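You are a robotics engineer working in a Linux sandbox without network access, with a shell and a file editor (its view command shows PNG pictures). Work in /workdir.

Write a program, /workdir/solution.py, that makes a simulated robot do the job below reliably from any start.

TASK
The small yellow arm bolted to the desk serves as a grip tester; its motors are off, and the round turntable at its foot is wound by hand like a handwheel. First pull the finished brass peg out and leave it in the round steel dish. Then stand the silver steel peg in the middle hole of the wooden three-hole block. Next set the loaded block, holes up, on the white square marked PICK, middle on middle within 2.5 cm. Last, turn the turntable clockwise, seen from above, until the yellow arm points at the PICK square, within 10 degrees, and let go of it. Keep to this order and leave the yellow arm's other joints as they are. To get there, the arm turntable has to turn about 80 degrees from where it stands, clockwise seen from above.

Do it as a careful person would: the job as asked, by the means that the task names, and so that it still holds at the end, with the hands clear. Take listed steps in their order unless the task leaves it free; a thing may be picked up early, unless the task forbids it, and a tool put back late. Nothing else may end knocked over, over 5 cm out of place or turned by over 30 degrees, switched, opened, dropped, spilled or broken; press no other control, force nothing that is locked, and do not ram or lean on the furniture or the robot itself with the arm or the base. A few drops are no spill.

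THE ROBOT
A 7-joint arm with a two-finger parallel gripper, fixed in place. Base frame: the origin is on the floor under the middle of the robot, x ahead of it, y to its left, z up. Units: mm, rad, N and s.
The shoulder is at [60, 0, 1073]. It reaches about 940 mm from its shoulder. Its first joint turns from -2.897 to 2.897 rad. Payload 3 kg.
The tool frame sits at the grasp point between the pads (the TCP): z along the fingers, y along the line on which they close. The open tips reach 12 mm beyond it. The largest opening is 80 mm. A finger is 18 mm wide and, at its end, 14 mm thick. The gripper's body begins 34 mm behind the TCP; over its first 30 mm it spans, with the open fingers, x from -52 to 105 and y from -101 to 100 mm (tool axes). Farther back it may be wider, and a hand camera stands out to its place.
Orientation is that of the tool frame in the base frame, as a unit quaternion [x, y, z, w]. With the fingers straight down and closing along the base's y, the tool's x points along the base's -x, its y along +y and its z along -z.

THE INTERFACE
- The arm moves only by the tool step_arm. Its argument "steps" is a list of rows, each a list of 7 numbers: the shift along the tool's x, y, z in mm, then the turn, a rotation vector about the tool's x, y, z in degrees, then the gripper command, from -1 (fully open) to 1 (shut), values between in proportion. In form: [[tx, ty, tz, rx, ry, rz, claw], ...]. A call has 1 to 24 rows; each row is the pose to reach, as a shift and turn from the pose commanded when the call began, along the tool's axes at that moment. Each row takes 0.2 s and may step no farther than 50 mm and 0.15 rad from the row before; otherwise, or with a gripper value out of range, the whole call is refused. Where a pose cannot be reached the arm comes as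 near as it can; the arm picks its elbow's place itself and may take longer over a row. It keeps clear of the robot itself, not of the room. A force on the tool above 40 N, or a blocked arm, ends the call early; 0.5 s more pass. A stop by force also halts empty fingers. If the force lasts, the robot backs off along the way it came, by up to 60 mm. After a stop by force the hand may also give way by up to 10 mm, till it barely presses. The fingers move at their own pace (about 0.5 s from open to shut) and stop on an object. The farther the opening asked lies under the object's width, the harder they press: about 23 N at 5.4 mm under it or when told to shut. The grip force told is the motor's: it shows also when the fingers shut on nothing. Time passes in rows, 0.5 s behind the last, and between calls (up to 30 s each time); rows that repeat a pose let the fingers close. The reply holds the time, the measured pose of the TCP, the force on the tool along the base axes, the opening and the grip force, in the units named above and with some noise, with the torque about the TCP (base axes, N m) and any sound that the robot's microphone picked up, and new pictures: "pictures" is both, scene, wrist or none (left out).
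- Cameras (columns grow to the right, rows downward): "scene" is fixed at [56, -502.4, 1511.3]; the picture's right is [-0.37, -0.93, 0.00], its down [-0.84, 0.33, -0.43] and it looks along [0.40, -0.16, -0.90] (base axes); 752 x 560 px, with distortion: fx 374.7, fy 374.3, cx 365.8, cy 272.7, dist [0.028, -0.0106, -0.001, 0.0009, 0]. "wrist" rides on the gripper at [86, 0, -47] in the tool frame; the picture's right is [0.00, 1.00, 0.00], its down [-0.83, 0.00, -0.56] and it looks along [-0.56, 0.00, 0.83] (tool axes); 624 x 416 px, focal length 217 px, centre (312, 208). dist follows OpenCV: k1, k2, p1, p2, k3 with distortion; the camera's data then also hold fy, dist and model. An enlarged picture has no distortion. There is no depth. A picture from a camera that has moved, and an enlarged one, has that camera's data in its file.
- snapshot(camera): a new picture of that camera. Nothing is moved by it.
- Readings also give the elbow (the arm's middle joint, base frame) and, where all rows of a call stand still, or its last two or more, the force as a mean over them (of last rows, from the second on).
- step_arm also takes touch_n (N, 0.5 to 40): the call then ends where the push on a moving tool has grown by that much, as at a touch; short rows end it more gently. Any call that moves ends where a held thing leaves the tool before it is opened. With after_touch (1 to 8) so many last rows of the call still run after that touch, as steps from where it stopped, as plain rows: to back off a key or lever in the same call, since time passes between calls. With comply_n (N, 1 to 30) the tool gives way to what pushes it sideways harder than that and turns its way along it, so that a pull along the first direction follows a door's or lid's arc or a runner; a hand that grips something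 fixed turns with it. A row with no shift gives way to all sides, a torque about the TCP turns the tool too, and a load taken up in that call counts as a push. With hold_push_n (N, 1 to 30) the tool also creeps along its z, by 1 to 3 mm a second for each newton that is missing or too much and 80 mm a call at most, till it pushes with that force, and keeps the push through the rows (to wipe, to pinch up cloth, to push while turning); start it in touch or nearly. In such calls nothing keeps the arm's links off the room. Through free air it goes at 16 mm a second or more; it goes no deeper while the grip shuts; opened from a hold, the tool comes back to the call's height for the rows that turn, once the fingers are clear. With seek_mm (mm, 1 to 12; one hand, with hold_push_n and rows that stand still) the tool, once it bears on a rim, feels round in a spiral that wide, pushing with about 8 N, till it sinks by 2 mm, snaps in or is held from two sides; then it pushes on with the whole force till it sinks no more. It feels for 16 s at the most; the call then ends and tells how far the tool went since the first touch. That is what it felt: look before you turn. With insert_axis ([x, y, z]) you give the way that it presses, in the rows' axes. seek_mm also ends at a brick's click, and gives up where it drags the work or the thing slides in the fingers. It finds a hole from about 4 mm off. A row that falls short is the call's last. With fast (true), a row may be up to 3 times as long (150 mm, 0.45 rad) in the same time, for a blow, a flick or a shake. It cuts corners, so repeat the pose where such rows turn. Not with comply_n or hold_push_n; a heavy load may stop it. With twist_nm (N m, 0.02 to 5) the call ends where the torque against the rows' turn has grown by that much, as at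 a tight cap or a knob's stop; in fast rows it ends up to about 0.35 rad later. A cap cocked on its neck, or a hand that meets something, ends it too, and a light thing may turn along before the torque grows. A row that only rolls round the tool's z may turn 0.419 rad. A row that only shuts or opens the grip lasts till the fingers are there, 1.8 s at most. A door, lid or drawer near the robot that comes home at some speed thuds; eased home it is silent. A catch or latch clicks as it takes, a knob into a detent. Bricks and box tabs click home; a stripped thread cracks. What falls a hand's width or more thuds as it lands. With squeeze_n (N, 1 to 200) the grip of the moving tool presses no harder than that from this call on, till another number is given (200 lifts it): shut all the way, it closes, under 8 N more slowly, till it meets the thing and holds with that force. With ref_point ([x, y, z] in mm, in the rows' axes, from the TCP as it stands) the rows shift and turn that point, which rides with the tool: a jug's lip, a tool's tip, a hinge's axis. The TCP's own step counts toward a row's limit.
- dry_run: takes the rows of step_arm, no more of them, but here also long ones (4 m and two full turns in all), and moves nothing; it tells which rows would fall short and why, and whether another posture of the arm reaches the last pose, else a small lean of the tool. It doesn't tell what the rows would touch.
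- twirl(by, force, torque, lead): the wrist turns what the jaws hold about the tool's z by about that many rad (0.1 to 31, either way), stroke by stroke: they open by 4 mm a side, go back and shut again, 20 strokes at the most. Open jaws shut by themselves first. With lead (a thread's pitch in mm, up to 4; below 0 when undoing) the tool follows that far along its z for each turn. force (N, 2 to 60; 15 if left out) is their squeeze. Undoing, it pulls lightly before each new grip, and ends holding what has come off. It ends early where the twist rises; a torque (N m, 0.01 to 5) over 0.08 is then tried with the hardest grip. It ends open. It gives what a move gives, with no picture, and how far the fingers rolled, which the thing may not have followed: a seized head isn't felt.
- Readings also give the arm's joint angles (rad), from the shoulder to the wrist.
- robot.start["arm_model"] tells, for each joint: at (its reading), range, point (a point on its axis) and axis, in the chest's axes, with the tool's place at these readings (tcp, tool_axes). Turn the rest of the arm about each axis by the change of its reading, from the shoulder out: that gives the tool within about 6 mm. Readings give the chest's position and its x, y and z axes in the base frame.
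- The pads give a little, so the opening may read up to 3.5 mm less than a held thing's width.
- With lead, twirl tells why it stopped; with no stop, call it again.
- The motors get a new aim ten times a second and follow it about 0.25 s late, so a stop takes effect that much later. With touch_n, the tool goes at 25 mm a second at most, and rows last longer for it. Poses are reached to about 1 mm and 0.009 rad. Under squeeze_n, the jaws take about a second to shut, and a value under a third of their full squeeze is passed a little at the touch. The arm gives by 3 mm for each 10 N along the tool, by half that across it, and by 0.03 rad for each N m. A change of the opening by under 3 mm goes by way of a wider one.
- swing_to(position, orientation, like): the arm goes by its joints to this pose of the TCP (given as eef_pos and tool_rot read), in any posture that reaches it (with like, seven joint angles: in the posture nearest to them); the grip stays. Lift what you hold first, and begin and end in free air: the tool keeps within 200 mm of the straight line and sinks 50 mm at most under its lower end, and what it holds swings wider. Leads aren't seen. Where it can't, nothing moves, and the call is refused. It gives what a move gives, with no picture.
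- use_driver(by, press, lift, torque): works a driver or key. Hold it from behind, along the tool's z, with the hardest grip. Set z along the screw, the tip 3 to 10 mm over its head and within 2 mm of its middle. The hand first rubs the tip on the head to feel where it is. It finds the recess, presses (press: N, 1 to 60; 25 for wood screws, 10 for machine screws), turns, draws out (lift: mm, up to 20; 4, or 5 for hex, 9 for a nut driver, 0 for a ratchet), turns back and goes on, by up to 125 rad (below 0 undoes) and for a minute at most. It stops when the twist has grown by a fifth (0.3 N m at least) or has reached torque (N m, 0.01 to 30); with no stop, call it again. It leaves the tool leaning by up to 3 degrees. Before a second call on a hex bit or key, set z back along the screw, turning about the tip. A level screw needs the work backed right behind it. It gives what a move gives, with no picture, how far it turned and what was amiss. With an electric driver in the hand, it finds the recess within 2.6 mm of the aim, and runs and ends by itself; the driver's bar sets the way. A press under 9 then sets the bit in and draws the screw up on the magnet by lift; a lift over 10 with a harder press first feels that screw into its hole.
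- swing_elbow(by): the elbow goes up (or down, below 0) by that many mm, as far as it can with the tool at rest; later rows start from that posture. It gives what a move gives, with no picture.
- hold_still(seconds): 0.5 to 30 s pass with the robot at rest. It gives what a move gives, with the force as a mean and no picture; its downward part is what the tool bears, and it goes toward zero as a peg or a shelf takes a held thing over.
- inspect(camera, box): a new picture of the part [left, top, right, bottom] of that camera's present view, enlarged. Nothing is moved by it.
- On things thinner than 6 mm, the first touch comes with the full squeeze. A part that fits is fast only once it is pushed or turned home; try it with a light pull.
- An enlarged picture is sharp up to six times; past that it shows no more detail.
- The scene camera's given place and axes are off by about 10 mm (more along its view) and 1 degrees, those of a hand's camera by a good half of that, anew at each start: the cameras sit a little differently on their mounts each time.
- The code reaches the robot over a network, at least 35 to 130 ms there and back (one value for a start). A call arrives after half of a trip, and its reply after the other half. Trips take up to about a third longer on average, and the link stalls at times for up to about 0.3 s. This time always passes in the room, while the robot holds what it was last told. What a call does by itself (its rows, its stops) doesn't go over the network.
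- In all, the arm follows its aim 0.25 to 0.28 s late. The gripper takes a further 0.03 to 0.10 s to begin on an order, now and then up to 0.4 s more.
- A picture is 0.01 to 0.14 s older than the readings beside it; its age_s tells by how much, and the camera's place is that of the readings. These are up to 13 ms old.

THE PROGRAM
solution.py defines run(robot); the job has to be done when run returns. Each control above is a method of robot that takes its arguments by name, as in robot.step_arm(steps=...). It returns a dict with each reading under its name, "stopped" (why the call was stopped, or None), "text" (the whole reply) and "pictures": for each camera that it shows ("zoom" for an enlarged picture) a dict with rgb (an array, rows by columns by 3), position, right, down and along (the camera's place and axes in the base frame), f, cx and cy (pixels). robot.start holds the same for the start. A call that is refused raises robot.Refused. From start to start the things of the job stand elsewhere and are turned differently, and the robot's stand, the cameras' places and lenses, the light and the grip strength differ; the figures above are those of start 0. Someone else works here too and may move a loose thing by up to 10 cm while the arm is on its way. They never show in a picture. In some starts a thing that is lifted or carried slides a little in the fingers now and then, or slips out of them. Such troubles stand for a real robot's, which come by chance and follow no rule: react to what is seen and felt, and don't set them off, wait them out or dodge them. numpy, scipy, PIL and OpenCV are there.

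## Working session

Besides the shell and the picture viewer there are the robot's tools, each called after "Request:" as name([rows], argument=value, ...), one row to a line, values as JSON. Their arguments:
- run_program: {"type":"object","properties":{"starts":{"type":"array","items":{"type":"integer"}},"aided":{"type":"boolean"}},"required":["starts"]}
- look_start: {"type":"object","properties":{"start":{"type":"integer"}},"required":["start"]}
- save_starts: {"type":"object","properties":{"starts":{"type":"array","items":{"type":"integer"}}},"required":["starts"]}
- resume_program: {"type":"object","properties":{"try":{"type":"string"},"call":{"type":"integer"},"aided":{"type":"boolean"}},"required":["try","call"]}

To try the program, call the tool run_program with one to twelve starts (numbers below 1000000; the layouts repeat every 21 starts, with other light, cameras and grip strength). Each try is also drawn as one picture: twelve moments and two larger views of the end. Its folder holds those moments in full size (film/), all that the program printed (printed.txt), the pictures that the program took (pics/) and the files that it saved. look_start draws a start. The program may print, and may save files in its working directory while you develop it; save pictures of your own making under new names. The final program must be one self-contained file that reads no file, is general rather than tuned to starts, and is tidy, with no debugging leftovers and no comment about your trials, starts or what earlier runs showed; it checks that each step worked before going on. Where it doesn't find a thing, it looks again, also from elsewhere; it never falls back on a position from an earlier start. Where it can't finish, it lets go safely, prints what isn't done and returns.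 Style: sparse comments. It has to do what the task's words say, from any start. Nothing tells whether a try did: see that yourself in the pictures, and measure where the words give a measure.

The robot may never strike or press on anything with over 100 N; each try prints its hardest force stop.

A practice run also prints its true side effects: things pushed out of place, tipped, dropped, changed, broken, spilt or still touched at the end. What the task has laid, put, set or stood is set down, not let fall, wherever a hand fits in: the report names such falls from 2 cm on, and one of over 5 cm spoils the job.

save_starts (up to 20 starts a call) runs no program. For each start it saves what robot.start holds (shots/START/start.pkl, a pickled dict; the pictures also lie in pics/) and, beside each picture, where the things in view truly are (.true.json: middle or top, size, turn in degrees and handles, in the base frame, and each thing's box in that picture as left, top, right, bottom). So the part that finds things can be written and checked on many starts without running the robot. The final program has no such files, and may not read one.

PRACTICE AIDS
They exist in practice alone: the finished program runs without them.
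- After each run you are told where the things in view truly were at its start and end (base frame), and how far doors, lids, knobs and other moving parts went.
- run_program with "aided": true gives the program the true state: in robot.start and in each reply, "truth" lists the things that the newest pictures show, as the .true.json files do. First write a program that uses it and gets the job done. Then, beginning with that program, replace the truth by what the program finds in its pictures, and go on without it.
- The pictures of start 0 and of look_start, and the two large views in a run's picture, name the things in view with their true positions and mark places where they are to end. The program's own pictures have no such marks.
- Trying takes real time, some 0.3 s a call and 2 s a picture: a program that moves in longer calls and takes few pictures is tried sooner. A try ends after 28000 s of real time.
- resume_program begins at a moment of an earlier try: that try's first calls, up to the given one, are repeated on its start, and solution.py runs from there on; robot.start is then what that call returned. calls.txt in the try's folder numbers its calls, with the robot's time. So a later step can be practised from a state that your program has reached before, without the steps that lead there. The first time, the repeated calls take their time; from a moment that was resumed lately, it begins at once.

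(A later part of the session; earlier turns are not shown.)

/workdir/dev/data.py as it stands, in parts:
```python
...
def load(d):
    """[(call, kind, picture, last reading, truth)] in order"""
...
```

```bash
cd /workdir/dev; cat p2_things.py; cat p3_aided.py
```

```text
# ---------------------------------------------------------------- things

class Model:
    """What a thing looks like. `looks` is given about its middle with z up; `attitude` lays the thing that way."""

    def __init__(self, size, looks, edges, period, attitude=np.eye(3)):
        self.size, self.looks, self.edges, self.attitude = np.array(size, float), looks, edges, attitude
        reach = np.linalg.norm(looks[0][1][:, :2], axis=1).max()
        self.yaws = np.arange(0, period, min(4.0 / reach, 15 * DEG)) if period else np.zeros(1)

    def box(self, place, yaw):
        return Box(place, self.size, rz(yaw) @ self.attitude)


def disc(radius, z):
    return np.vstack([ring((0, 0), radius * k / 3, z, 6 * k) for k in (1, 2, 3)])


def circle(radius, z):
    points = ring((0, 0), radius, z, 48)
    return outline(np.vstack([points, points[:1]]), counts=(1, 1))


def peg_model(colour, lying):
    half, top = (PEG[2] / 2, PEG[0] / 2) if lying else (PEG[0] / 2, PEG[2] / 2)
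    face = patch(half - 2, PEG[0] / 2 - 2, 5, top)
    around = frame(half + 4, PEG[0] / 2 + 4, 6, top)
    return Model(PEG, [(colour, face), ("not " + colour, around)], box_edges(PEG - 0.4), np.pi if lying else np.pi / 2,
                 turn([0, np.pi / 2, 0]) if lying else np.eye(3))


HOLES = np.array([[k * HOLE_PITCH, 0, BLOCK[2] / 2] for k in (0, -1, 1)])
WOOD = np.vstack([frame(72, 22, 12, 13), patch(25, 10, 50, 13)])
STICKERS = Model([STICKER, STICKER, 0], [("white", np.vstack([frame(27.5, 27.5, 9, 0), patch(5, 5, 10, 0)])),
                                         ("not white", frame(32.5, 32.5, 9, 0))], square(np.zeros(3), STICKER), np.pi / 2)
BLOCKS = Model(BLOCK, [("wood", WOOD), ("not wood", frame(80, 30, 12, 13)),
                       ("not wood", np.vstack([hole + patch(3, 3, 6, 0) for hole in HOLES]))],
               np.vstack([box_edges(BLOCK - 0.6)] + [square(hole, HOLE) for hole in HOLES]), np.pi)
DISHES = Model([2 * DISH_RADIUS, 2 * DISH_RADIUS, DISH_RIM - DESK],
               [("steel", disc(54, 17)), ("not steel", ring((0, 0), 64, 17, 30))], circle(DISH_RADIUS, 17), 0)
KNOBS = Model([2 * KNOB_RADIUS, 2 * KNOB_RADIUS, 0],
              [("red", disc(16, 0)), ("not red", ring((0, 0), 27, 0, 12)), ("not desk", ring((0, 0), 28, -28, 12))], None, 0)
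PLATE = np.array([150.0, 150.0, 8.0])
PLATES = Model(PLATE, [("yellow", patch(20, 20, 10, 90)), ("steel", frame(70, 70, 14, 4)), ("desk", frame(81, 81, 16, 4)),
                       ("not desk", disc(45, 4))], box_edges(PLATE), np.pi / 2)
PEGS = {(metal, lying): peg_model(metal, lying) for metal in ("brass", "steel") for lying in (False, True)}


def refine(view, model, place, yaw, freedom=(8, 8, 0, 0, 0, 0.2)):
    """From a rough place to an exact one in a close picture. Returns the box and how well its edges are borne out."""
    yaws = yaw + np.arange(-3, 4) * model.yaws[1] / 2 if len(model.yaws) > 6 else model.yaws
    for _, place, yaw in search([view], model.looks, place, 8, 1, yaws):
        box = model.box(place, yaw)
        pose, support = fit([view], model.edges, (box.centre, box.R), np.abs(model.attitude.T @ np.reshape(freedom, (2, 3)).T).T.ravel(),
                            (2.5, 2, 1.2))
        return Box(pose[0], model.size, pose[1]), support
    return model.box(place, yaw), 0.0


def link(a, b, width, height):
    """A link of the yellow arm between two joints, given as (forward, up)."""
    a, b = np.array([a[0], 0, a[1]], float), np.array([b[0], 0, b[1]], float)
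    return Box((a + b) / 2, [np.linalg.norm(b - a) + height * 0.7, width, height], turn([0, -azimuth((b - a)[::2]), 0]))


CHEEKS = Box([0, 0, 862], [62, 72, 68])
LINKS = [CHEEKS, link((0, 875), (86, 998), 62, 42), link((86, 998), (216, 998), 54, 36)]
CLAW = Box([218, 0, 945], [40, 75, 84])


def arm_heading(views, axis):
    """Where the yellow arm points, and the share of its outline that the pictures show in yellow."""
    evidence = [view.open * (view.map("yellow") - np.maximum(view.map("desk"), view.map("steel"))) for view in views]

    def cover(heading):
        total = area = 0.0
        for view, image in zip(views, evidence):
            mask = np.zeros(image.shape, np.uint8)
            for box in LINKS:
                corners = view.project(box.placed(at(axis, 0), rz(heading)).corners()).clip(-9999, 9999)
                cv2.fillConvexPoly(mask, cv2.convexHull((corners * 8).astype(np.int32)), 1, shift=3)
            total, area = total + image[mask > 0].sum(), area + view.open[mask > 0].sum()
        return total, total / max(area, 1.0)

    heading = max(np.arange(0, 360, 4) * DEG, key=cover)
    heading = max(heading + np.arange(-4, 4.1, 0.5) * DEG, key=cover)
    return heading, cover(heading)[1]
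import json
LOG=open('log.jsonl','w')
def log(*a):
    LOG.write(json.dumps(['note',' '.join(str(np.round(x,2)) if isinstance(x,(np.ndarray,float)) else str(x) for x in a)])+'\n'); LOG.flush()
class Spy:
    def __init__(s,r):
        s.r=r; s.start=r.start; s.Refused=r.Refused; s.T={}; s.n=0; s.take(r.start)
    def take(s,o):
        cubes=[t for t in o.get('truth',[]) if t['name']=='test cube']
        for t in o.get('truth',[]):
            if t['name']!='test cube': s.T[t['name']]=t
        for t in cubes: s.T['cube%d'%t['yaw']]=t
    def __getattr__(s,name):
        def f(**kw):
            o=getattr(s.r,name)(**kw); s.take(o); s.n+=1
            LOG.write(json.dumps([name,s.n,{k:v for k,v in kw.items() if k!='steps'},{k:v for k,v in o.items() if k not in('pictures','truth')},{k:v for k,v in s.T.items() if k in('brass peg','steel peg','peg block','steel parts dish','arm turntable','pick sticker','emergency stop knob')}])+'\n'); LOG.flush()
            return o
        return f
def wcam(arm):
    R=arm.R
    return arm.p+R@[86,0,-47],np.array([R@[0,1,0],R@[-.827,0,-.562],R@[-.562,0,.827]])
def zoom(robot,arm,P,r):
    c,M=wcam(arm); d=M@(np.array(P)-c); u,v=312+217.3*d[0]/d[2],208+217.3*d[1]/d[2]; h=max(35,r*217.3*np.linalg.norm(d)/d[2]**2); h=min(h,208)
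    u=np.clip(u,1.5*h,624-1.5*h); v=np.clip(v,h,416-h)
    robot.inspect(camera='wrist',box=[int(u-1.5*h),int(v-h),int(u+1.5*h),int(v+h)])
def run(real):
    robot=Spy(real); arm=Arm(robot); T=robot.T
    C=lambda n:np.array(T[n].get('centre',T[n].get('top')),float)
    Y=lambda n:T[n]['yaw']*DEG
    tt=C('arm turntable'); b=azimuth(tt-SHOULDER)
    def obstacles(*skip):
        D=azimuth(tt-C('pick sticker')); pts=[]
        e=at(tt,0)+rz(D)@[-260,250,0]
        pts+=[Box(at(e,788),[70,70,56],rz(D)).surface()]+[ring(e,r,843,30) for r in (21,14,7)]
        pts+=[ring(tt,55,820),ring(tt,55,790),Box(at(tt,860),[66,80,76],rz(D+260*DEG)).surface(),Box(at(tt,940)+rz(D+260*DEG)@[105,0,0],[250,70,160],rz(D+260*DEG)).surface(12)]
        pts+=[Box(at(tt,770)+rz(D)@[50,235,0],[170,140,20],rz(D)).surface(10)]
        for n,t in T.items():
            if n in skip: continue
            if n.startswith('cube') or n in('brass peg','steel peg','peg block'): pts.append(Box(t['centre'],t['size'],rz(Y(n))).surface())
            if n=='steel parts dish': pts+=[ring(C(n),59,794),ring(C(n),53,778),ring(C(n),47,766)]
        return np.vstack(pts)
    def best(cands,check):
        cands=sorted(cands,key=lambda c:c[0])
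        for c in cands[:8]:
            if check(c): log('chose',c[0],c[2:],len(cands)); return c
            log('dry-run refused',c[0],c[2:])
        raise GiveUp('no pose')
    def cost(g): return 4*max(0,14-g)+20*max(0,4-g)
    def room(pose,opening,pts,lifts=(0,15,35)): return min(clearance(raised(pose,h),HAND+fingers(opening),pts,floor=False) for h in lifts)
    def hover(P,heading,h,r):
        for lean in (0,15,30):
            hs=[x for x in heading if within_reach(at(P,P[2]+h),tool(x,lean*DEG))]
            if hs: break
        x=min(hs,key=lambda x:swing_between(arm.pose,(P,tool(x))))
        arm.go((at(arm.p,max(arm.p[2],890)),arm.R),(at(P,P[2]+h),tool(x,lean*DEG))); robot.snapshot(camera='wrist'); zoom(robot,arm,P,r)
    def carry(held,goal,pts,low):
        start=arm.pose; opts=[]
        mid=between(start,goal,1e9,1e9); d=goal[0]-start[0]; side=np.cross(UP,d); side/=np.linalg.norm(side)
        for off in (0,-60,60,-120,120):
            for z in np.arange(max(start[0][2],goal[0][2])+low,1000,10):
                a,c=(at(start[0],z),start[1]),(at(goal[0],z),goal[1])
                path=between(a,c,20,.15); n=len(path)
                path=[(p+side*off*np.sin(np.pi*(i+1)/n),R) for i,(p,R) in enumerate(path)]
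                if all(clearance(q,HAND+fingers(arm.width)+[held],pts)>9 for q in [a]+path):
                    if all(within_reach(*q) for q in path[::3]+[c]): opts.append((z+abs(off)*.15,[a]+path,off,z))
                    break
        o=min(opts,key=lambda o:o[0]); log('carry',o[2:])
        arm.go(*o[1],step=30)
    try:
        def view(P,h,d,sl):
            R=tool(h,(sl-34.2)*DEG); return P-d*(R@[-.562,0,.827])-R@[86,0,-47],R
        b0=azimuth(arm.p-SHOULDER); arm.claw=1
        arm.swing((at(SHOULDER+rz(b0)@[470,0,0],1130),tool(b0,-10*DEG))); log('swing',arm.joints,arm.stopped); arm.grip(0,1); robot.snapshot(camera='wrist')
        K=C('pick sticker'); b=azimuth(K-SHOULDER)
        for h,d,sl in ((0,470,28),(-80,430,30),(90,400,32),(180,240,20)):
            pose=view(K,b+h*DEG,d,sl)
            if h==0: arm.go(*[(at(SHOULDER+rz(x)@[470,0,0],1130),tool(x,-10*DEG)) for x in np.linspace(b0,b,4)[1:3]],pose)
            else: arm.go(pose)
            robot.snapshot(camera='wrist')
            zoom(robot,arm,K,55)
            if h==0: zoom(robot,arm,at(tt,0)+rz(azimuth(tt-K)+217*DEG)@[230,0,760],55); zoom(robot,arm,C('steel peg'),110)
            if h in(0,-80): zoom(robot,arm,at(tt,850),170)
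        arm.claw=-1
        hs=lambda n:[Y(n)+k*np.pi/2 for k in range(4)]
        # brass
        hover(at(C('peg block'),786),hs('peg block')[1::2],140,85)
        pts=obstacles('brass peg'); P=C('brass peg'); cands=[]
        for h in hs('brass peg'):
            for lean in (36,30,20):
                pose=(at(P,816),tool(h,lean*DEG))
                if within_reach(*pose) and within_reach(*raised(pose,80)):
                    g=min(room(pose,32,pts),clearance(pose,HAND,pts)); cands.append((cost(g)+(36-lean)*1.5+3*swing_between(arm.pose,pose),pose,round(h/DEG),lean,round(g)))
        _,pose,_,lean,_=best(cands,lambda c:arm.can_follow(raised(c[1],80),c[1]))
        arm.claw=1-32/40; arm.go(raised(pose,80),raised(pose,32)); robot.snapshot(camera='wrist'); arm.settle(raised(pose,32),.7,2)
        log('touch',arm.feel(-32*UP,4,5)); arm.grip(0); log('width',arm.width)
        held=Box(P,PEG,rz(Y('brass peg'))).seen_from(*arm.pose)
        arm.go(raised(arm.aim,32),step=8); zoom(robot,arm,arm.p-20*UP,45)
        pts=obstacles('brass peg'); Dc=C('steel parts dish'); cands=[]
        for h in np.arange(0,360,15)*DEG:
            for l2 in (-28,-22,-15,-8):
                R=tool(h,l2*DEG); o=held.placed(np.zeros(3),R); p=at(Dc-o.centre,DISH_FLOOR-o.corners()[:,2].min())
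                if within_reach(p,R) and within_reach(p+60*UP,R):
                    g=room((p,R),26,pts); cands.append((cost(g)+max(0,62-lean+l2)*1.5+3*swing_between(arm.pose,(p,R)),(p,R),round(h/DEG),l2,round(g)))
        _,pose,*_=best(cands,lambda c:arm.can_follow(raised(c[1],60),c[1]))
        carry(held,pose,pts,0); robot.snapshot(camera='wrist')
        arm.go(raised(pose,12),step=20); log('touch',arm.feel(-20*UP,3,2),arm.p-pose[0]); arm.grip(26); arm.go(raised(arm.aim,90),step=25); arm.claw=-1
        robot.snapshot(camera='wrist'); zoom(robot,arm,Dc,70)
        # steel
        P=C('steel peg'); pts=obstacles('steel peg'); cands=[]
        for h in hs('steel peg'):
            pose=(at(P,809),tool(h))
            if within_reach(*pose):
                g=room(pose,32,pts); cands.append((cost(g)+3*swing_between(arm.pose,pose),pose,round(h/DEG),round(g)))
        _,pose,*_=best(cands,lambda c:arm.can_follow(raised(c[1],100),c[1]))
        arm.go(raised(pose,100)); robot.snapshot(camera='wrist'); P=C('steel peg'); zoom(robot,arm,P+15*UP,40); P=C('steel peg')
        pose=(at(P,809),tool(azimuth(-pose[1][:,0])+wrap(Y('steel peg')-azimuth(-pose[1][:,0]),np.pi/2)))
        arm.claw=1-32/40; arm.go(raised(pose,32)); arm.settle(raised(pose,32)); zoom(robot,arm,P+15*UP,40)
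        log('touch',arm.feel(-32*UP,4,5),arm.p-pose[0]); arm.grip(0); log('width',arm.width)
        held=Box(P,PEG,rz(Y('steel peg'))).seen_from(*arm.pose); zoom(robot,arm,arm.p-20*UP,45)
        arm.go(raised(arm.aim,15),step=8); robot.snapshot(camera='scene')
        for k in range(2):
            B=C('peg block'); cands=[]
            for h in hs('peg block'):
                R=tool(h); p=at(B,816)-R@held.centre
                if within_reach(p,R): cands.append((3*swing_between(arm.pose,(p,R)),(p,R),round(h/DEG)))
            _,pose,*_=best(cands,lambda c:arm.can_follow(raised(c[1],20),c[1]))
            if k==0: carry(held,raised(pose,22),obstacles('steel peg'),0); robot.snapshot(camera='wrist')
        arm.go(raised(pose,6),step=15); arm.settle(raised(pose,4),.3); log('err',arm.p-pose[0]); zoom(robot,arm,arm.p-25*UP,45)
        log('touch',arm.feel(-29*UP,4,2),arm.p-pose[0]); arm.grip(30); arm.go(raised(arm.aim,100),step=25); arm.claw=-1
        robot.snapshot(camera='wrist'); zoom(robot,arm,C('peg block'),85)
        # block
        B=C('peg block'); pts=obstacles('peg block'); cands=[]
        for h in hs('peg block')[::2]:
            for off in (-38,38,44):
                for op in (72,62):
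                    pose=(at(B,777)+rz(h)@[off,0,0],tool(h))
                    if within_reach(*pose):
                        g=room(pose,op,pts); cands.append((cost(g)+(72-op)*.5+abs(off)*.5+3*swing_between(arm.pose,pose),pose,round(h/DEG),off,op,round(g)))
        _,pose,_,_,op,_=best(cands,lambda c:arm.can_follow(raised(c[1],100),c[1]))
        arm.claw=1-op/40; arm.go(raised(pose,110),raised(pose,60)); robot.snapshot(camera='wrist'); arm.go(raised(pose,25)); arm.settle(raised(pose,25),.7,2)
        log('touch',arm.feel(-25*UP,4,5),arm.p-pose[0]); arm.grip(0); log('width',arm.width)
        held=Box(B,BLOCK,rz(Y('peg block'))).seen_from(*arm.pose)
        arm.go(raised(arm.aim,15),step=8); robot.snapshot(camera='wrist')
        pts=obstacles('peg block','steel peg'); cands=[]
        for h in np.arange(0,360,15)*DEG+azimuth(-arm.R[:,0]):
            R=tool(h); p=at(C('pick sticker'),773)-R@held.centre
            if within_reach(p,R):
                g=min(room((p,R),66,pts),clearance((p,R),[held],pts,False)); cands.append((cost(g)+10*swing_between(arm.pose,(p,R)),(p,R),round(h/DEG),round(g)))
        _,pose,*_=best(cands,lambda c:arm.can_follow(raised(c[1],40),c[1]))
        carry(held,pose,pts,0); robot.snapshot(camera='wrist')
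        arm.go(raised(pose,8),step=15); log('touch',arm.feel(-16*UP,5,2),arm.p-pose[0]); arm.grip(66); arm.go(raised(arm.aim,130),step=25); arm.claw=-1
        robot.snapshot(camera='wrist')
        # turntable
        D=azimuth(tt-C('pick sticker')); c=at(tt,0)
        def stroke(th,lead=0,out=0):
            y,p,s=[np.interp(th,[2,25,45,60,80],v) for v in ([-47,-44,-37,-28,-12],[75,76,79,80,78],[158,162,173,180,180])]
            R=tool(D+y*DEG,p*DEG)@rz(s*DEG)
            return c+rz(D+(180+th)*DEG)@[32+lead,-34,846]-R@[0,-14,np.interp(th,[0,80],[6,1])+out],R
        arm.go((c+rz(D)@[-230,20,930],tool(D,0))); robot.snapshot(camera='wrist'); zoom(robot,arm,at(tt,820),110)
        arm.claw=1
        arm.go((c+rz(D)@[-230,40,970],tool(D+np.pi)),(c+rz(D)@[-190,40,930],tool(D-.45,.9)@rz(np.pi)),stroke(80,8,50)); robot.snapshot(camera='wrist')
        arm.go(stroke(80,8),step=10); log('joints',arm.joints)
        for th in list(np.arange(78,4,-6))+[2,2]:
            ok=arm.step(between(arm.aim,arm.offset(stroke(th)),2.5,.05))
            now=T['arm turntable']['now']; A=rz(D+(180+now)*DEG)
            log('turn',th,now,'corner',(c+A@[32,-36,846]-arm.p)@arm.R,(c+A@[32,-30,846]-arm.p)@arm.R,'F',arm.force@A,arm.joints,arm.stopped)
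        arm.step(between(arm.aim,(arm.p+stroke(2,7)[0]-stroke(2)[0],arm.R),3)); log('off',arm.force,T['arm turntable']['now'])
        arm.go(stroke(2,7,40),step=10); arm.claw=-1; arm.go((arm.p+rz(D)@[-60,110,90],arm.R)); robot.snapshot(camera='wrist')
        arm.go((c+rz(D)@[-220,220,1000],tool(D+200*DEG,-30*DEG)),(c+rz(D)@[-200,210,960],tool(D-65*DEG,10*DEG))); robot.snapshot(camera='wrist')
        print('done',T['arm turntable']['now'])
    except (Retry,GiveUp) as e:
        print('FAILED',e); log('FAILED',e); robot.snapshot(camera='scene'); arm.grip(80); arm.go(raised(arm.aim,100)); robot.snapshot(camera='wrist')
```

```bash
cd /workdir/dev; cat h.py data.py spy.py notes.py trace.py sheet.py layouts.py exp1.py; ls /workdir /workdir/runs /workdir/runs/009* | head -80
```

```text
import sys,time; sys.path.insert(0,'dev')
from data import *
from sheet import sheet
import os
for part in os.environ.get('PARTS','p1_motion p2_core').split(): exec(open(f'dev/{part}.py').read())
np.set_printoptions(precision=2,suppress=True,linewidth=200)
def pose_of(e): r=e['reading']; return np.array(r['eef_pos']),Rotation.from_quat(r['tool_rot']).as_matrix()
def mk(e,lens,m=3):
    v=View(pic(e['file']),lens,pose_of(e))
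    return v if m is None else v.behind(fingers(e['reading']['grip_width'])+HAND[:1],m)
def tr(e,n):
    t=e['truth'][n]; return np.array(t.get('centre',t.get('top')),float),t.get('yaw',0)*DEG
def draw(view,edges,pose,im=None,col=(0,255,0)):
    if im is None: im=np.ascontiguousarray((np.exp(view.logs)-4).clip(0,255).astype(np.uint8)[...,::-1]); im[view.open<.5]//=2
    p,R=pose; ends=edges[:,:2]@R.T+p; s=view.place()[0]-ends.mean(1); f=np.einsum('nkd,nd->nk',edges[:,2:]@R.T,s).max(1)>0
    for a,b in view.project(ends[f]): cv2.line(im,tuple((a*16).clip(-9e4,9e4).astype(int)),tuple(((a*.4+b*.6)*16).clip(-9e4,9e4).astype(int)),col,1,cv2.LINE_AA,4)
    return im
def prep(d,verbose=False,n=4):
    L=load(d); lens=Lens(); W=[e for e in L if e['kind']=='wrist']
    views=[mk(e,lens,6) for e in W[:n+1]]; lens.balance(views); S=[]
    for e,v in zip(W[1:n+1],views[1:]):
        z=mk(L[L.index(e)+1],lens,6); K=tr(e,'pick sticker')[0]
        f=search([z],STICKERS.looks,K,20,2,STICKERS.yaws)
        b,sup=refine(z,STICKERS,f[0][1],f[0][2],(10,10,20,.1,.1,.2))
        S.append(Sighting(z,b,0.)); st,miss=calibrate(lens,S)
        if verbose: print('   ',round(f[0][0],2),b.centre-K,round(sup,2),read_word(z,(b.centre,b.R)),'->',st.centre-K,round(miss,2),lens.mount[:3],lens.mount[3:]/DEG)
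    return L,lens,views
import json,glob,os,cv2,numpy as np
def pic(f):
    c=json.load(open(f[:-4]+'.json')); c={k:(np.array(v) if isinstance(v,list) else v) for k,v in c.items()}
    c['rgb']=cv2.imread(f)[:,:,::-1].copy(); c['file']=f; return c
def load(d):
    """[(call, kind, picture, last reading, truth)] in order"""
    files=[f for f in sorted(glob.glob(d+'/pics/*.png')) if not os.path.basename(f).startswith('000')]
    out=[]; last=None; i=0
    for l in open(d+'/log.jsonl'):
        r=json.loads(l)
        if r[0]=='note': continue
        if 'eef_pos' in r[3]: last=r[3]
        if r[0] in('snapshot','inspect'):
            f=files[i]; i+=1
            out.append(dict(call=r[1],kind=f.split('_')[-1][:-4],file=f,reading=last,truth=r[4]))
    return out
def proj(c,P):
    d=(np.array(P,float)-c['position']); z=d@c['along']; return np.stack([c['cx']+c['f']*(d@c['right'])/z,c['cy']+c['f']*(d@c['down'])/z],-1)
import json
LOG=open('log.jsonl','w')
def log(*a):
    LOG.write(json.dumps(['note',' '.join(str(np.round(x,2)) if isinstance(x,(np.ndarray,float)) else str(x) for x in a)])+'\n'); LOG.flush()
class Spy:
    def __init__(s,r):
        s.r=r; s.start=r.start; s.Refused=r.Refused; s.T={}; s.n=0; s.take(r.start)
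    def take(s,o):
        cubes=[t for t in o.get('truth',[]) if t['name']=='test cube']
        for t in o.get('truth',[]):
            if t['name']!='test cube': s.T[t['name']]=t
        for t in cubes: s.T['cube%d'%t['yaw']]=t
    def __getattr__(s,name):
        def f(**kw):
            o=getattr(s.r,name)(**kw); s.take(o); s.n+=1
            LOG.write(json.dumps([name,s.n,{k:(v if k!='steps' else v[-1]) for k,v in kw.items()},{k:v for k,v in o.items() if k not in('pictures','truth')},{k:v for k,v in s.T.items() if k in('brass peg','steel peg','peg block','steel parts dish','arm turntable','pick sticker','emergency stop knob')}])+'\n'); LOG.flush()
            return o
        return f
def wcam(arm):
    R=arm.R
    return arm.p+R@[86,0,-47],np.array([R@[0,1,0],R@[-.827,0,-.562],R@[-.562,0,.827]])
def zoom(robot,arm,P,r):
    c,M=wcam(arm); d=M@(np.array(P)-c); u,v=312+217.3*d[0]/d[2],208+217.3*d[1]/d[2]; h=max(35,r*217.3*np.linalg.norm(d)/d[2]**2); h=min(h,208)
    u=np.clip(u,1.5*h,624-1.5*h); v=np.clip(v,h,416-h)
    robot.inspect(camera='wrist',box=[int(u-1.5*h),int(v-h),int(u+1.5*h),int(v+h)])
import sys,json
for d in sys.argv[1:]:
    print('==',d)
    for l in open(d+'/log.jsonl'):
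        r=json.loads(l)
        if r[0]=='note': print(r[1][:230])
import sys,json,numpy as np
from scipy.spatial.transform import Rotation as Rot
d=sys.argv[1]; name=sys.argv[2]; a,b=int(sys.argv[3]),int(sys.argv[4]); n=0
for l in open(d+'/log.jsonl'):
    r=json.loads(l)
    if r[0]=='note':
        if a<=n<=b: print('   #',r[1][:150])
        continue
    n=r[1]
    if not a<=n<=b or r[0]=='dry_run': continue
    o=r[3]; t=r[4].get(name,{})
    print(n,r[0][:5],r[2] if r[0]=='step_arm' else '',o.get('clock'),o.get('eef_pos'),o.get('grip_width'),o.get('gripper_force'),o.get('contact_force'),o.get('stopped'),'|',t.get('centre'),t.get('yaw'),t.get('tilt'),[k for k in o if k not in('stopped','text','clock','eef_pos','tool_rot','contact_force','ft_torque','grip_width','gripper_force','joint angles','elbow','chest position','chest axes')])
import sys,cv2,numpy as np
def sheet(files,out,cols=2,w=752):
    ims=[]
    for f in files:
        im=cv2.imread(f) if isinstance(f,str) else f
        h=int(im.shape[0]*w/im.shape[1]); im=cv2.resize(im,(w,h),interpolation=cv2.INTER_AREA if w<im.shape[1] else cv2.INTER_CUBIC)
        if isinstance(f,str): cv2.putText(im,f.replace('runs/','').replace('pics/',''),(5,15),0,.45,(0,255,255),1)
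        ims.append(im)
    H=max(i.shape[0] for i in ims)
    ims=[np.pad(i,((0,H-i.shape[0]),(0,0),(0,0))) for i in ims]
    while len(ims)%cols: ims.append(np.zeros_like(ims[0]))
    cv2.imwrite(out,np.vstack([np.hstack(ims[i:i+cols]) for i in range(0,len(ims),cols)]))
if __name__=='__main__':
    sheet(sys.argv[4:],sys.argv[1],int(sys.argv[2]),int(sys.argv[3]))
import json,glob,pickle,numpy as np
def truth(s):
    T={}
    for f in glob.glob(f'shots/{s}/pics/*.true.json'):
        for t in json.load(open(f))['things']:
            T[t['name']]=t
    return T
if __name__=='__main__':
  for s in range(21):
    T=truth(s); st=pickle.load(open(f'shots/{s}/start.pkl','rb'))
    def pol(n):
        if n not in T: return '    --     '
        p=np.array(T[n].get('centre',T[n].get('top')))[:2]-[60,0]
        return '%4.0f@%5.0f '%(np.hypot(*p),np.degrees(np.arctan2(p[1],p[0])))
    e=np.array(st['eef_pos']); 
    print('%2d'%s,'tt',pol('arm turntable'),'pick',pol('pick sticker'),'blk',pol('peg block'),'st',pol('steel peg'),'dish',pol('steel parts dish'),'eef',np.round(e),np.round(st['tool_rot'],2), np.round(st['joint angles'],1)[:3])
import json
LOG=open('log.jsonl','w')
def log(*a):
    LOG.write(json.dumps(['note',' '.join(str(np.round(x,2)) if isinstance(x,(np.ndarray,float)) else str(x) for x in a)])+'\n'); LOG.flush()
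class Spy:
    def __init__(s,r):
        s.r=r; s.start=r.start; s.Refused=r.Refused; s.T={}; s.n=0; s.take(r.start)
    def take(s,o):
        cubes=[t for t in o.get('truth',[]) if t['name']=='test cube']
        for t in o.get('truth',[]):
            if t['name']!='test cube': s.T[t['name']]=t
        for t in cubes: s.T['cube%d'%t['yaw']]=t
    def __getattr__(s,name):
        def f(**kw):
            o=getattr(s.r,name)(**kw); s.take(o); s.n+=1
            LOG.write(json.dumps([name,s.n,{k:(v if k!='steps' else v[-1]) for k,v in kw.items()},{k:v for k,v in o.items() if k not in('pictures','truth')},{k:v for k,v in s.T.items() if k in('brass peg','steel peg','peg block','steel parts dish','arm turntable','pick sticker','emergency stop knob')}])+'\n'); LOG.flush()
            return o
        return f
def wcam(arm):
    R=arm.R
    return arm.p+R@[86,0,-47],np.array([R@[0,1,0],R@[-.827,0,-.562],R@[-.562,0,.827]])
def zoom(robot,arm,P,r):
    c,M=wcam(arm); d=M@(np.array(P)-c); u,v=312+217.3*d[0]/d[2],208+217.3*d[1]/d[2]; h=max(35,r*217.3*np.linalg.norm(d)/d[2]**2); h=min(h,208)
    u=np.clip(u,1.5*h,624-1.5*h); v=np.clip(v,h,416-h)
    robot.inspect(camera='wrist',box=[int(u-1.5*h),int(v-h),int(u+1.5*h),int(v+h)])

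def run(real):
    robot=Spy(real); arm=Arm(robot); T=robot.T
    C=lambda n:np.array(T[n].get('centre',T[n].get('top')),float)
    def view(P,h,d,sl):
        R=tool(h,(sl-34.2)*DEG); return P-d*(R@[-.562,0,.827])-R@[86,0,-47],R
    def go(*p,step=45): arm.step(chain([arm.aim,*p],step))
    b0=azimuth(arm.p-SHOULDER)
    arm.swing((at(SHOULDER+rz(b0)@[470,0,0],1130),tool(b0,-10*DEG))); robot.snapshot(camera='wrist')
    K=C('pick sticker'); b=azimuth(K-SHOULDER); tt=C('arm turntable')
    for h,d,sl in ((0,470,28),(-80,430,30),(90,400,32),(180,180,30),(90,180,30),(0,180,30)):
        go(view(K,b+h*DEG,d,sl)); robot.snapshot(camera='wrist'); zoom(robot,arm,K,50); log('view',arm.p-arm.aim[0],turn_of(arm.R@arm.aim[1].T)/DEG)
    D=azimuth(tt-K)
    go((at(K,930),tool(D))); zoom(robot,arm,at(tt,810),100)
    P=at(K,880)+rz(D)@[-60,0,0]; R=tool(D)
    go((P+20*UP,R)); log('hover',arm.p-arm.aim[0])
    for rep in range(3):
        for d in ([0,0,-15],[0,0,-3],[0,0,0],[0,1,0],[0,0,-3],[0,-2,0],[0,0,-3],[1.5,0,0],[0,0,-3],[-1.5,1,0],[0,0,-3],[0,0,-10],[0,0,40]):
            arm.step(between(arm.aim,(arm.aim[0]+d,R),5)); log(d,arm.p-arm.aim[0],turn_of(arm.R@arm.aim[1].T)/DEG,arm.joints*1000)
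        R=tool(D+(rep+1)*np.pi/2); go((P+[10,20,20],R)); go((P+20*UP,R)); log('hover',arm.p-arm.aim[0])
/workdir:
dev
pics
runs
shots
solution.py
start0

/workdir/runs:
003_start13
003_start3
004_start3
005_start3
006_start16
006_start5
007_start0
008_start1
008_start2
008_start4
008_start5
008_start7
008_start8
009_start29
009_start4

/workdir/runs/009_start29:
calls.txt
film
film.png
log.jsonl
pics
printed.txt
solution.py

/workdir/runs/009_start4:
calls.txt
film
film.png
log.jsonl
pics
printed.txt
solution.py
```

View /workdir/start0/pics/000_scene.png

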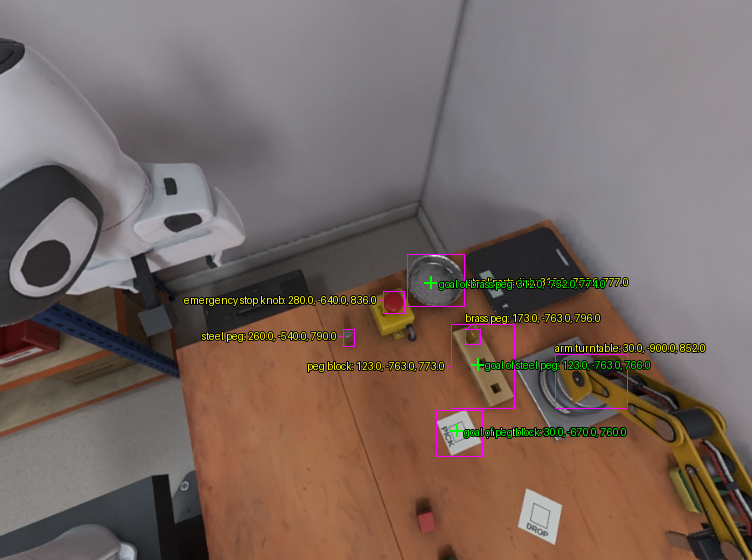

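```bash
cd /workdir; python3 -c "
import json,glob
for f in glob.glob('shots/0/pics/*.true.json'):
    j=json.load(open(f))
    print(f,[k for k in j])
    for t in j['things']: print('  ',t)
"; cat runs/008_start1/printed.txt; ls runs/008_start1/pics runs/008_start1/film; cat dev/t10.py dev/t9.py
```

```text
shots/0/pics/000_wrist.true.json ['time_s', 'things']
   {'name': 'brass peg', 'centre': [173.0, -763.0, 796.0], 'size': [14.0, 14.0, 60.0], 'yaw': -180.0, 'tilt': 0, 'foot_top_z': [766.0, 826.0]}
   {'name': 'steel parts dish', 'centre': [312.0, -752.0, 777.0], 'size': [120.0, 117.0, 34.0], 'yaw': 18.0, 'tilt': 0, 'foot_top_z': [760.0, 794.0], 'box': [0, 62, 80, 153]}
   {'name': 'steel peg', 'centre': [260.0, -540.0, 790.0], 'size': [14.0, 14.0, 60.0], 'yaw': -180.0, 'tilt': 0, 'foot_top_z': [760.0, 820.0], 'box': [136, 59, 178, 74]}
   {'name': 'peg hole b', 'top': [123.0, -763.0, 766.0], 'size': [16.0, 16.0], 'yaw': -180.0}
   {'name': 'peg block', 'centre': [123.0, -763.0, 773.0], 'size': [150.0, 50.0, 26.0], 'yaw': -180.0, 'tilt': 0, 'foot_top_z': [760.0, 786.0]}
   {'name': 'pick sticker', 'top': [30.0, -670.0, 760.0], 'size': [36.0, 36.0], 'yaw': -180.0}
   {'name': 'arm turntable', 'centre': [30.0, -900.0, 852.0], 'moves': 'turns', 'axis': [0.0, 0.0, 1.0], 'pivot': [30.0, -900.0, 820.0], 'now': 80.0, 'shut_open': [0.0, 90.0]}
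   {'name': 'emergency stop knob', 'centre': [280.0, -640.0, 836.0], 'handles': [[280.0, -640.0, 843.0]], 'moves': 'slides', 'axis': [0.0, 0.0, -1.0], 'now': 0.0, 'shut_open': [0.0, 7.0], 'box': [27, 68, 80, 109]}
shots/0/pics/000_scene.true.json ['time_s', 'things']
   {'name': 'brass peg', 'centre': [173.0, -763.0, 796.0], 'size': [14.0, 14.0, 60.0], 'yaw': -180.0, 'tilt': 0, 'foot_top_z': [766.0, 826.0], 'box': [465, 329, 480, 344]}
   {'name': 'steel parts dish', 'centre': [312.0, -752.0, 777.0], 'size': [120.0, 117.0, 34.0], 'yaw': 18.0, 'tilt': 0, 'foot_top_z': [760.0, 794.0], 'box': [407, 254, 464, 306]}
   {'name': 'steel peg', 'centre': [260.0, -540.0, 790.0], 'size': [14.0, 14.0, 60.0], 'yaw': -180.0, 'tilt': 0, 'foot_top_z': [760.0, 820.0], 'box': [343, 329, 354, 346]}
   {'name': 'peg hole b', 'top': [123.0, -763.0, 766.0], 'size': [16.0, 16.0], 'yaw': -180.0}
   {'name': 'peg block', 'centre': [123.0, -763.0, 773.0], 'size': [150.0, 50.0, 26.0], 'yaw': -180.0, 'tilt': 0, 'foot_top_z': [760.0, 786.0], 'box': [451, 324, 514, 408]}
   {'name': 'pick sticker', 'top': [30.0, -670.0, 760.0], 'size': [36.0, 36.0], 'yaw': -180.0, 'box': [436, 410, 482, 456]}
   {'name': 'arm turntable', 'centre': [30.0, -900.0, 852.0], 'moves': 'turns', 'axis': [0.0, 0.0, 1.0], 'pivot': [30.0, -900.0, 820.0], 'now': 80.0, 'shut_open': [0.0, 90.0], 'box': [555, 354, 627, 408]}
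   {'name': 'emergency stop knob', 'centre': [280.0, -640.0, 836.0], 'handles': [[280.0, -640.0, 843.0]], 'moves': 'slides', 'axis': [0.0, 0.0, -1.0], 'now': 0.0, 'shut_open': [0.0, 7.0], 'box': [383, 291, 404, 313]}
done 3.1
runs/008_start1/film:
00_0s.png
01_15s.png
02_27s.png
03_42s.png
04_53s.png
05_61s.png
06_76s.png
07_87s.png
08_105s.png
09_117s.png
10_134s.png
11_141s.png

runs/008_start1/pics:
000_scene.json
000_scene.png
000_wrist.json
000_wrist.png
003_wrist.json
003_wrist.png
006_wrist.json
006_wrist.png
007_zoom.json
007_zoom.png
008_zoom.json
008_zoom.png
009_zoom.json
009_zoom.png
010_zoom.json
010_zoom.png
012_wrist.json
012_wrist.png
013_zoom.json
013_zoom.png
014_zoom.json
014_zoom.png
018_wrist.json
018_wrist.png
019_zoom.json
019_zoom.png
021_wrist.json
021_wrist.png
022_zoom.json
022_zoom.png
025_wrist.json
025_wrist.png
026_zoom.json
026_zoom.png
031_wrist.json
031_wrist.png
037_zoom.json
037_zoom.png
041_wrist.json
041_wrist.png
047_wrist.json
047_wrist.png
048_zoom.json
048_zoom.png
051_wrist.json
051_wrist.png
052_zoom.json
052_zoom.png
059_zoom.json
059_zoom.png
063_zoom.json
063_zoom.png
065_scene.json
065_scene.png
068_wrist.json
068_wrist.png
072_zoom.json
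072_zoom.png
077_wrist.json
077_wrist.png
078_zoom.json
078_zoom.png
082_wrist.json
082_wrist.png
089_wrist.json
089_wrist.png
092_wrist.json
092_wrist.png
098_wrist.json
098_wrist.png
101_wrist.json
101_wrist.png
102_zoom.json
102_zoom.png
106_wrist.json
106_wrist.png
129_wrist.json
129_wrist.png
134_wrist.json
134_wrist.png
import os; os.environ['PARTS']='p1_motion p2_core p2_things'
exec(open('dev/h.py').read())
N=np.array([[0,1,0],[-.827,0,-.562],[-.562,0,.827]]); 
import pickle
c=pickle.load(open(f'shots/3/start.pkl','rb'))['pictures']['wrist']; print(np.degrees(np.arctan2(c['along'][0],-c['along'][2])))
t=34.19*DEG; N=np.array([[0,1,0],[-np.cos(t),0,-np.sin(t)],[-np.sin(t),0,np.cos(t)]])
for d in sorted(glob.glob('runs/008_*')):
    L=[e for e in load(d) if e['kind']!='scene']; O=[];P=[];Q=[]
    for e in L:
        c=pic(e['file']); p,R=pose_of(e); A=np.array([c['right'],c['down'],c['along']])
        O.append(c['position']-p-R@CAMERA); P.append(p); Q.append(turn_of(A.T@N@R.T)/DEG)
    O,P,Q=map(np.array,(O,P,Q)); G=np.linalg.lstsq(np.c_[(P-P.mean(0))/100,np.ones(len(P))],O,rcond=None)[0]
    print(d,'off',np.median(O,0),'mad',np.median(np.abs(O-np.median(O,0)),0),'rot',np.median(Q,0),'mad',np.median(np.abs(Q),0),'grad/100mm',G[:3].ravel())
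import json,glob,numpy as np
from scipy.spatial.transform import Rotation as Rot
np.set_printoptions(precision=1,suppress=True,linewidth=200)
for d in sorted(glob.glob('runs/008_*')):
    out={}
    for l in open(d+'/log.jsonl'):
        r=json.loads(l)
        if r[0]!='step_arm' or r[3]['gripper_force']<10 or r[3]['grip_width']<5: continue
        o=r[3]; p=np.array(o['eef_pos']); y=Rot.from_quat(o['tool_rot']).as_matrix()[:,1]
        n=min(('brass peg','steel peg'),key=lambda n:np.linalg.norm(p-r[4][n]['centre'])) if o['grip_width']<20 else 'peg block'
        y=y*np.sign(y[np.abs(y).argmax()])
        out.setdefault((n[:5],tuple(np.round(y[:2],1))),[]).append((p-r[4][n]['centre'])@y)
    print(d,' '.join('%s(%.1f,%.1f) %.1f'%(k[0],*k[1],np.mean(v)) for k,v in out.items()))
```

View /workdir/runs/008_start1/film.png

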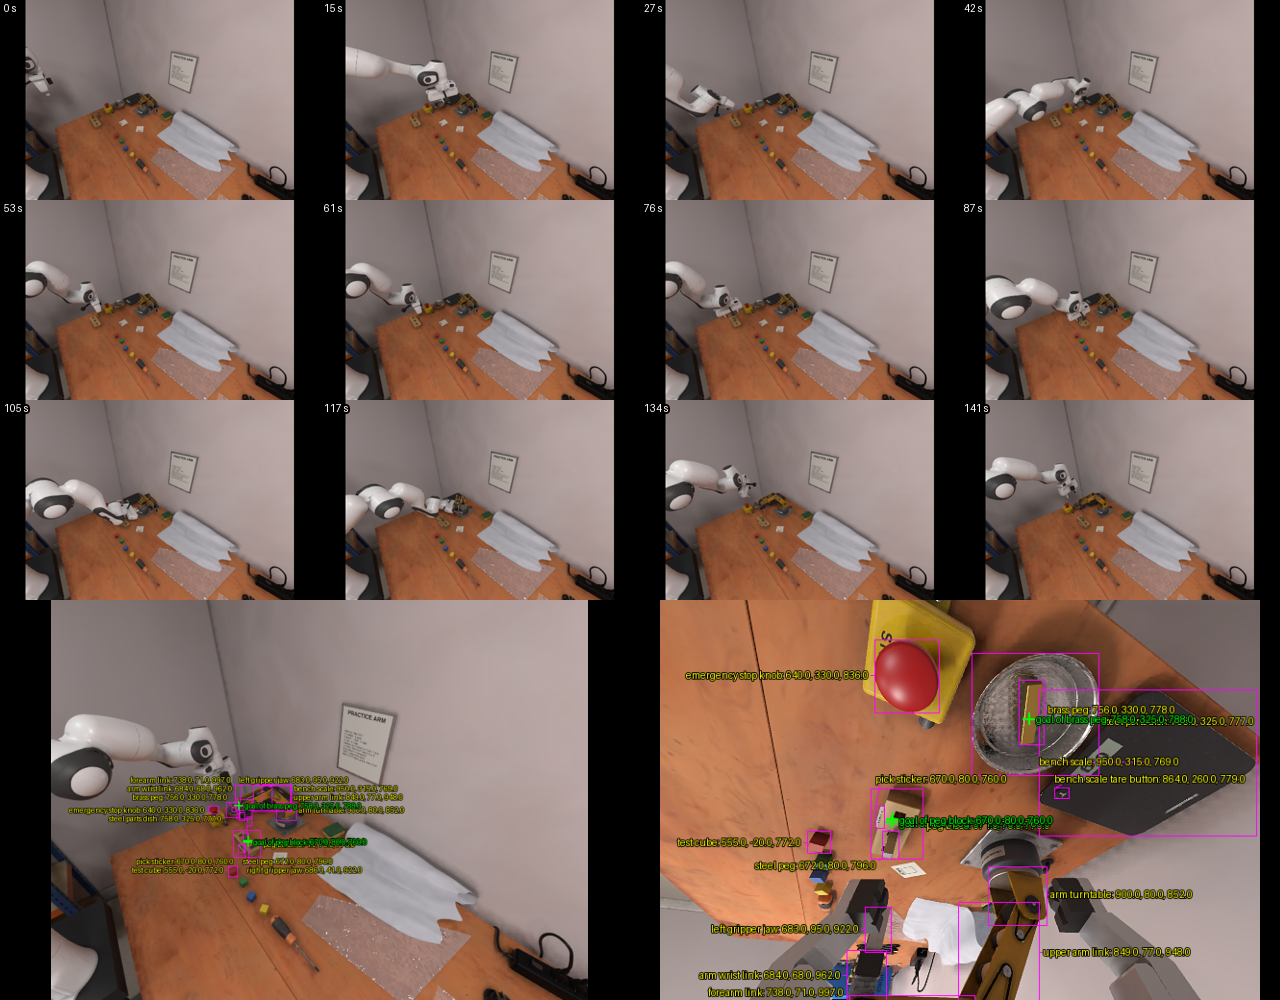

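```bash
cd /workdir; python3 dev/sheet.py /tmp/a.png 2 640 runs/008_start1/pics/102_zoom.png runs/008_start1/pics/014_zoom.png runs/008_start1/pics/106_wrist.png runs/008_start1/pics/129_wrist.png; python3 dev/notes.py runs/008_start1 | cut -c1-170
```

```text
== runs/008_start1
swing [ 1.   -0.16 -0.01  2.07 -0.    1.41 -0.  ] None
chose 9.42 (0, 36, 15) 9
touch False
width 13.8
chose 4.95 (300, -28, 14) 41
carry (-120, np.float64(847.7))
touch True [-0.12  0.74  0.7 ]
chose 3.13 (0, 22) 3
touch False [0.3 0.7 0.4]
width 13.7
chose 0.0 (0,) 3
carry (0, np.float64(857.4022991678116))
chose 0.0 (0,) 3
err [-0.08 -0.18  4.8 ]
touch True [  0.52   0.42 -20.3 ]
chose 26.71 (90, 44, 72, 14) 6
touch False [0.7 0.6 0.3]
width 49.8
chose 0.0 (90, 75) 20
carry (0, np.float64(790.9))
touch True [ 0.6  -0.69  0.17]
joints [-0.16  0.92  0.28  1.55 -2.75  0.75 -0.47]
turn 78 80.0 corner [ -0.02 -13.32   0.09] [  1.21 -13.69   5.95] F [ 0.98  0.78 -0.1 ] [-0.14  0.92  0.28  1.56 -2.7   0.78 -0.49] None
turn 72 80.0 corner [ -0.13 -12.46   2.66] [  0.98 -13.39   8.48] F [ 6.29  4.05 -0.4 ] [-0.11  0.92  0.28  1.58 -2.58  0.87 -0.55] None
turn 66 75.9 corner [  0.05 -11.51   4.08] [  1.13 -12.49   9.9 ] F [10.79  5.49 -1.1 ] [-0.09  0.92  0.29  1.58 -2.48  0.94 -0.59] None
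turn 60 67.3 corner [ -0.13 -11.72   4.11] [  0.93 -12.27   9.99] F [15.41  2.54  2.4 ] [-0.06  0.93  0.3   1.58 -2.38  1.02 -0.64] None
turn 54 57.8 corner [ -0.1  -11.49   3.86] [  0.95 -11.4    9.77] F [13.89  2.72  3.6 ] [-0.05  0.95  0.33  1.56 -2.3   1.09 -0.72] None
turn 48 51.6 corner [ -0.16 -11.15   3.43] [  0.95 -10.68   9.31] F [11.63  5.77  1.7 ] [-0.03  0.96  0.34  1.53 -2.22  1.11 -0.82] None
turn 42 47.8 corner [-0.13 -9.88  3.87] [ 0.99 -9.26  9.73] F [11.03  5.41  3.3 ] [-0.01  0.97  0.34  1.5  -2.16  1.15 -0.89] None
turn 36 42.2 corner [ -0.51 -10.19   3.71] [ 0.57 -9.15  9.52] F [10.78  6.83 -0.3 ] [ 0.    0.98  0.35  1.48 -2.1   1.17 -0.98] None
turn 30 34.4 corner [ -0.47 -11.22   3.87] [ 0.51 -9.58  9.56] F [8.71 8.82 1.6 ] [ 0.01  1.    0.35  1.44 -2.04  1.2  -1.07] None
turn 24 27.7 corner [ -0.45 -12.2    3.51] [ 0.24 -9.97  9.03] F [ 8.24  9.45 -0.6 ] [ 0.03  1.01  0.35  1.42 -2.01  1.21 -1.14] None
turn 18 20.0 corner [ -0.4  -12.62   3.45] [ 0.07 -9.78  8.71] F [ 6.31 12.07  1.  ] [ 0.04  1.03  0.36  1.38 -1.98  1.22 -1.18] None
turn 12 15.1 corner [ -0.07 -13.58   3.5 ] [  0.16 -10.38   8.57] F [ 4.85 14.13 -1.3 ] [ 0.05  1.04  0.36  1.36 -1.97  1.23 -1.21] None
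turn 6 7.7 corner [ -0.03 -14.16   3.46] [ -0.15 -10.45   8.17] F [ 4.51 14.73 -0.3 ] [ 0.06  1.06  0.37  1.32 -1.95  1.24 -1.25] None
turn 2 3.8 corner [  0.13 -14.4    3.55] [ -0.19 -10.45   8.05] F [ 1.63 16.93 -2.1 ] [ 0.07  1.07  0.37  1.3  -1.94  1.25 -1.28] None
turn 2 3.1 corner [  0.18 -14.64   4.47] [ -0.17 -10.64   8.93] F [ 1.4  16.65 -2.1 ] [ 0.07  1.07  0.37  1.3  -1.94  1.25 -1.27] None
off [-0.4  0.7 -0.2] 3.1
```

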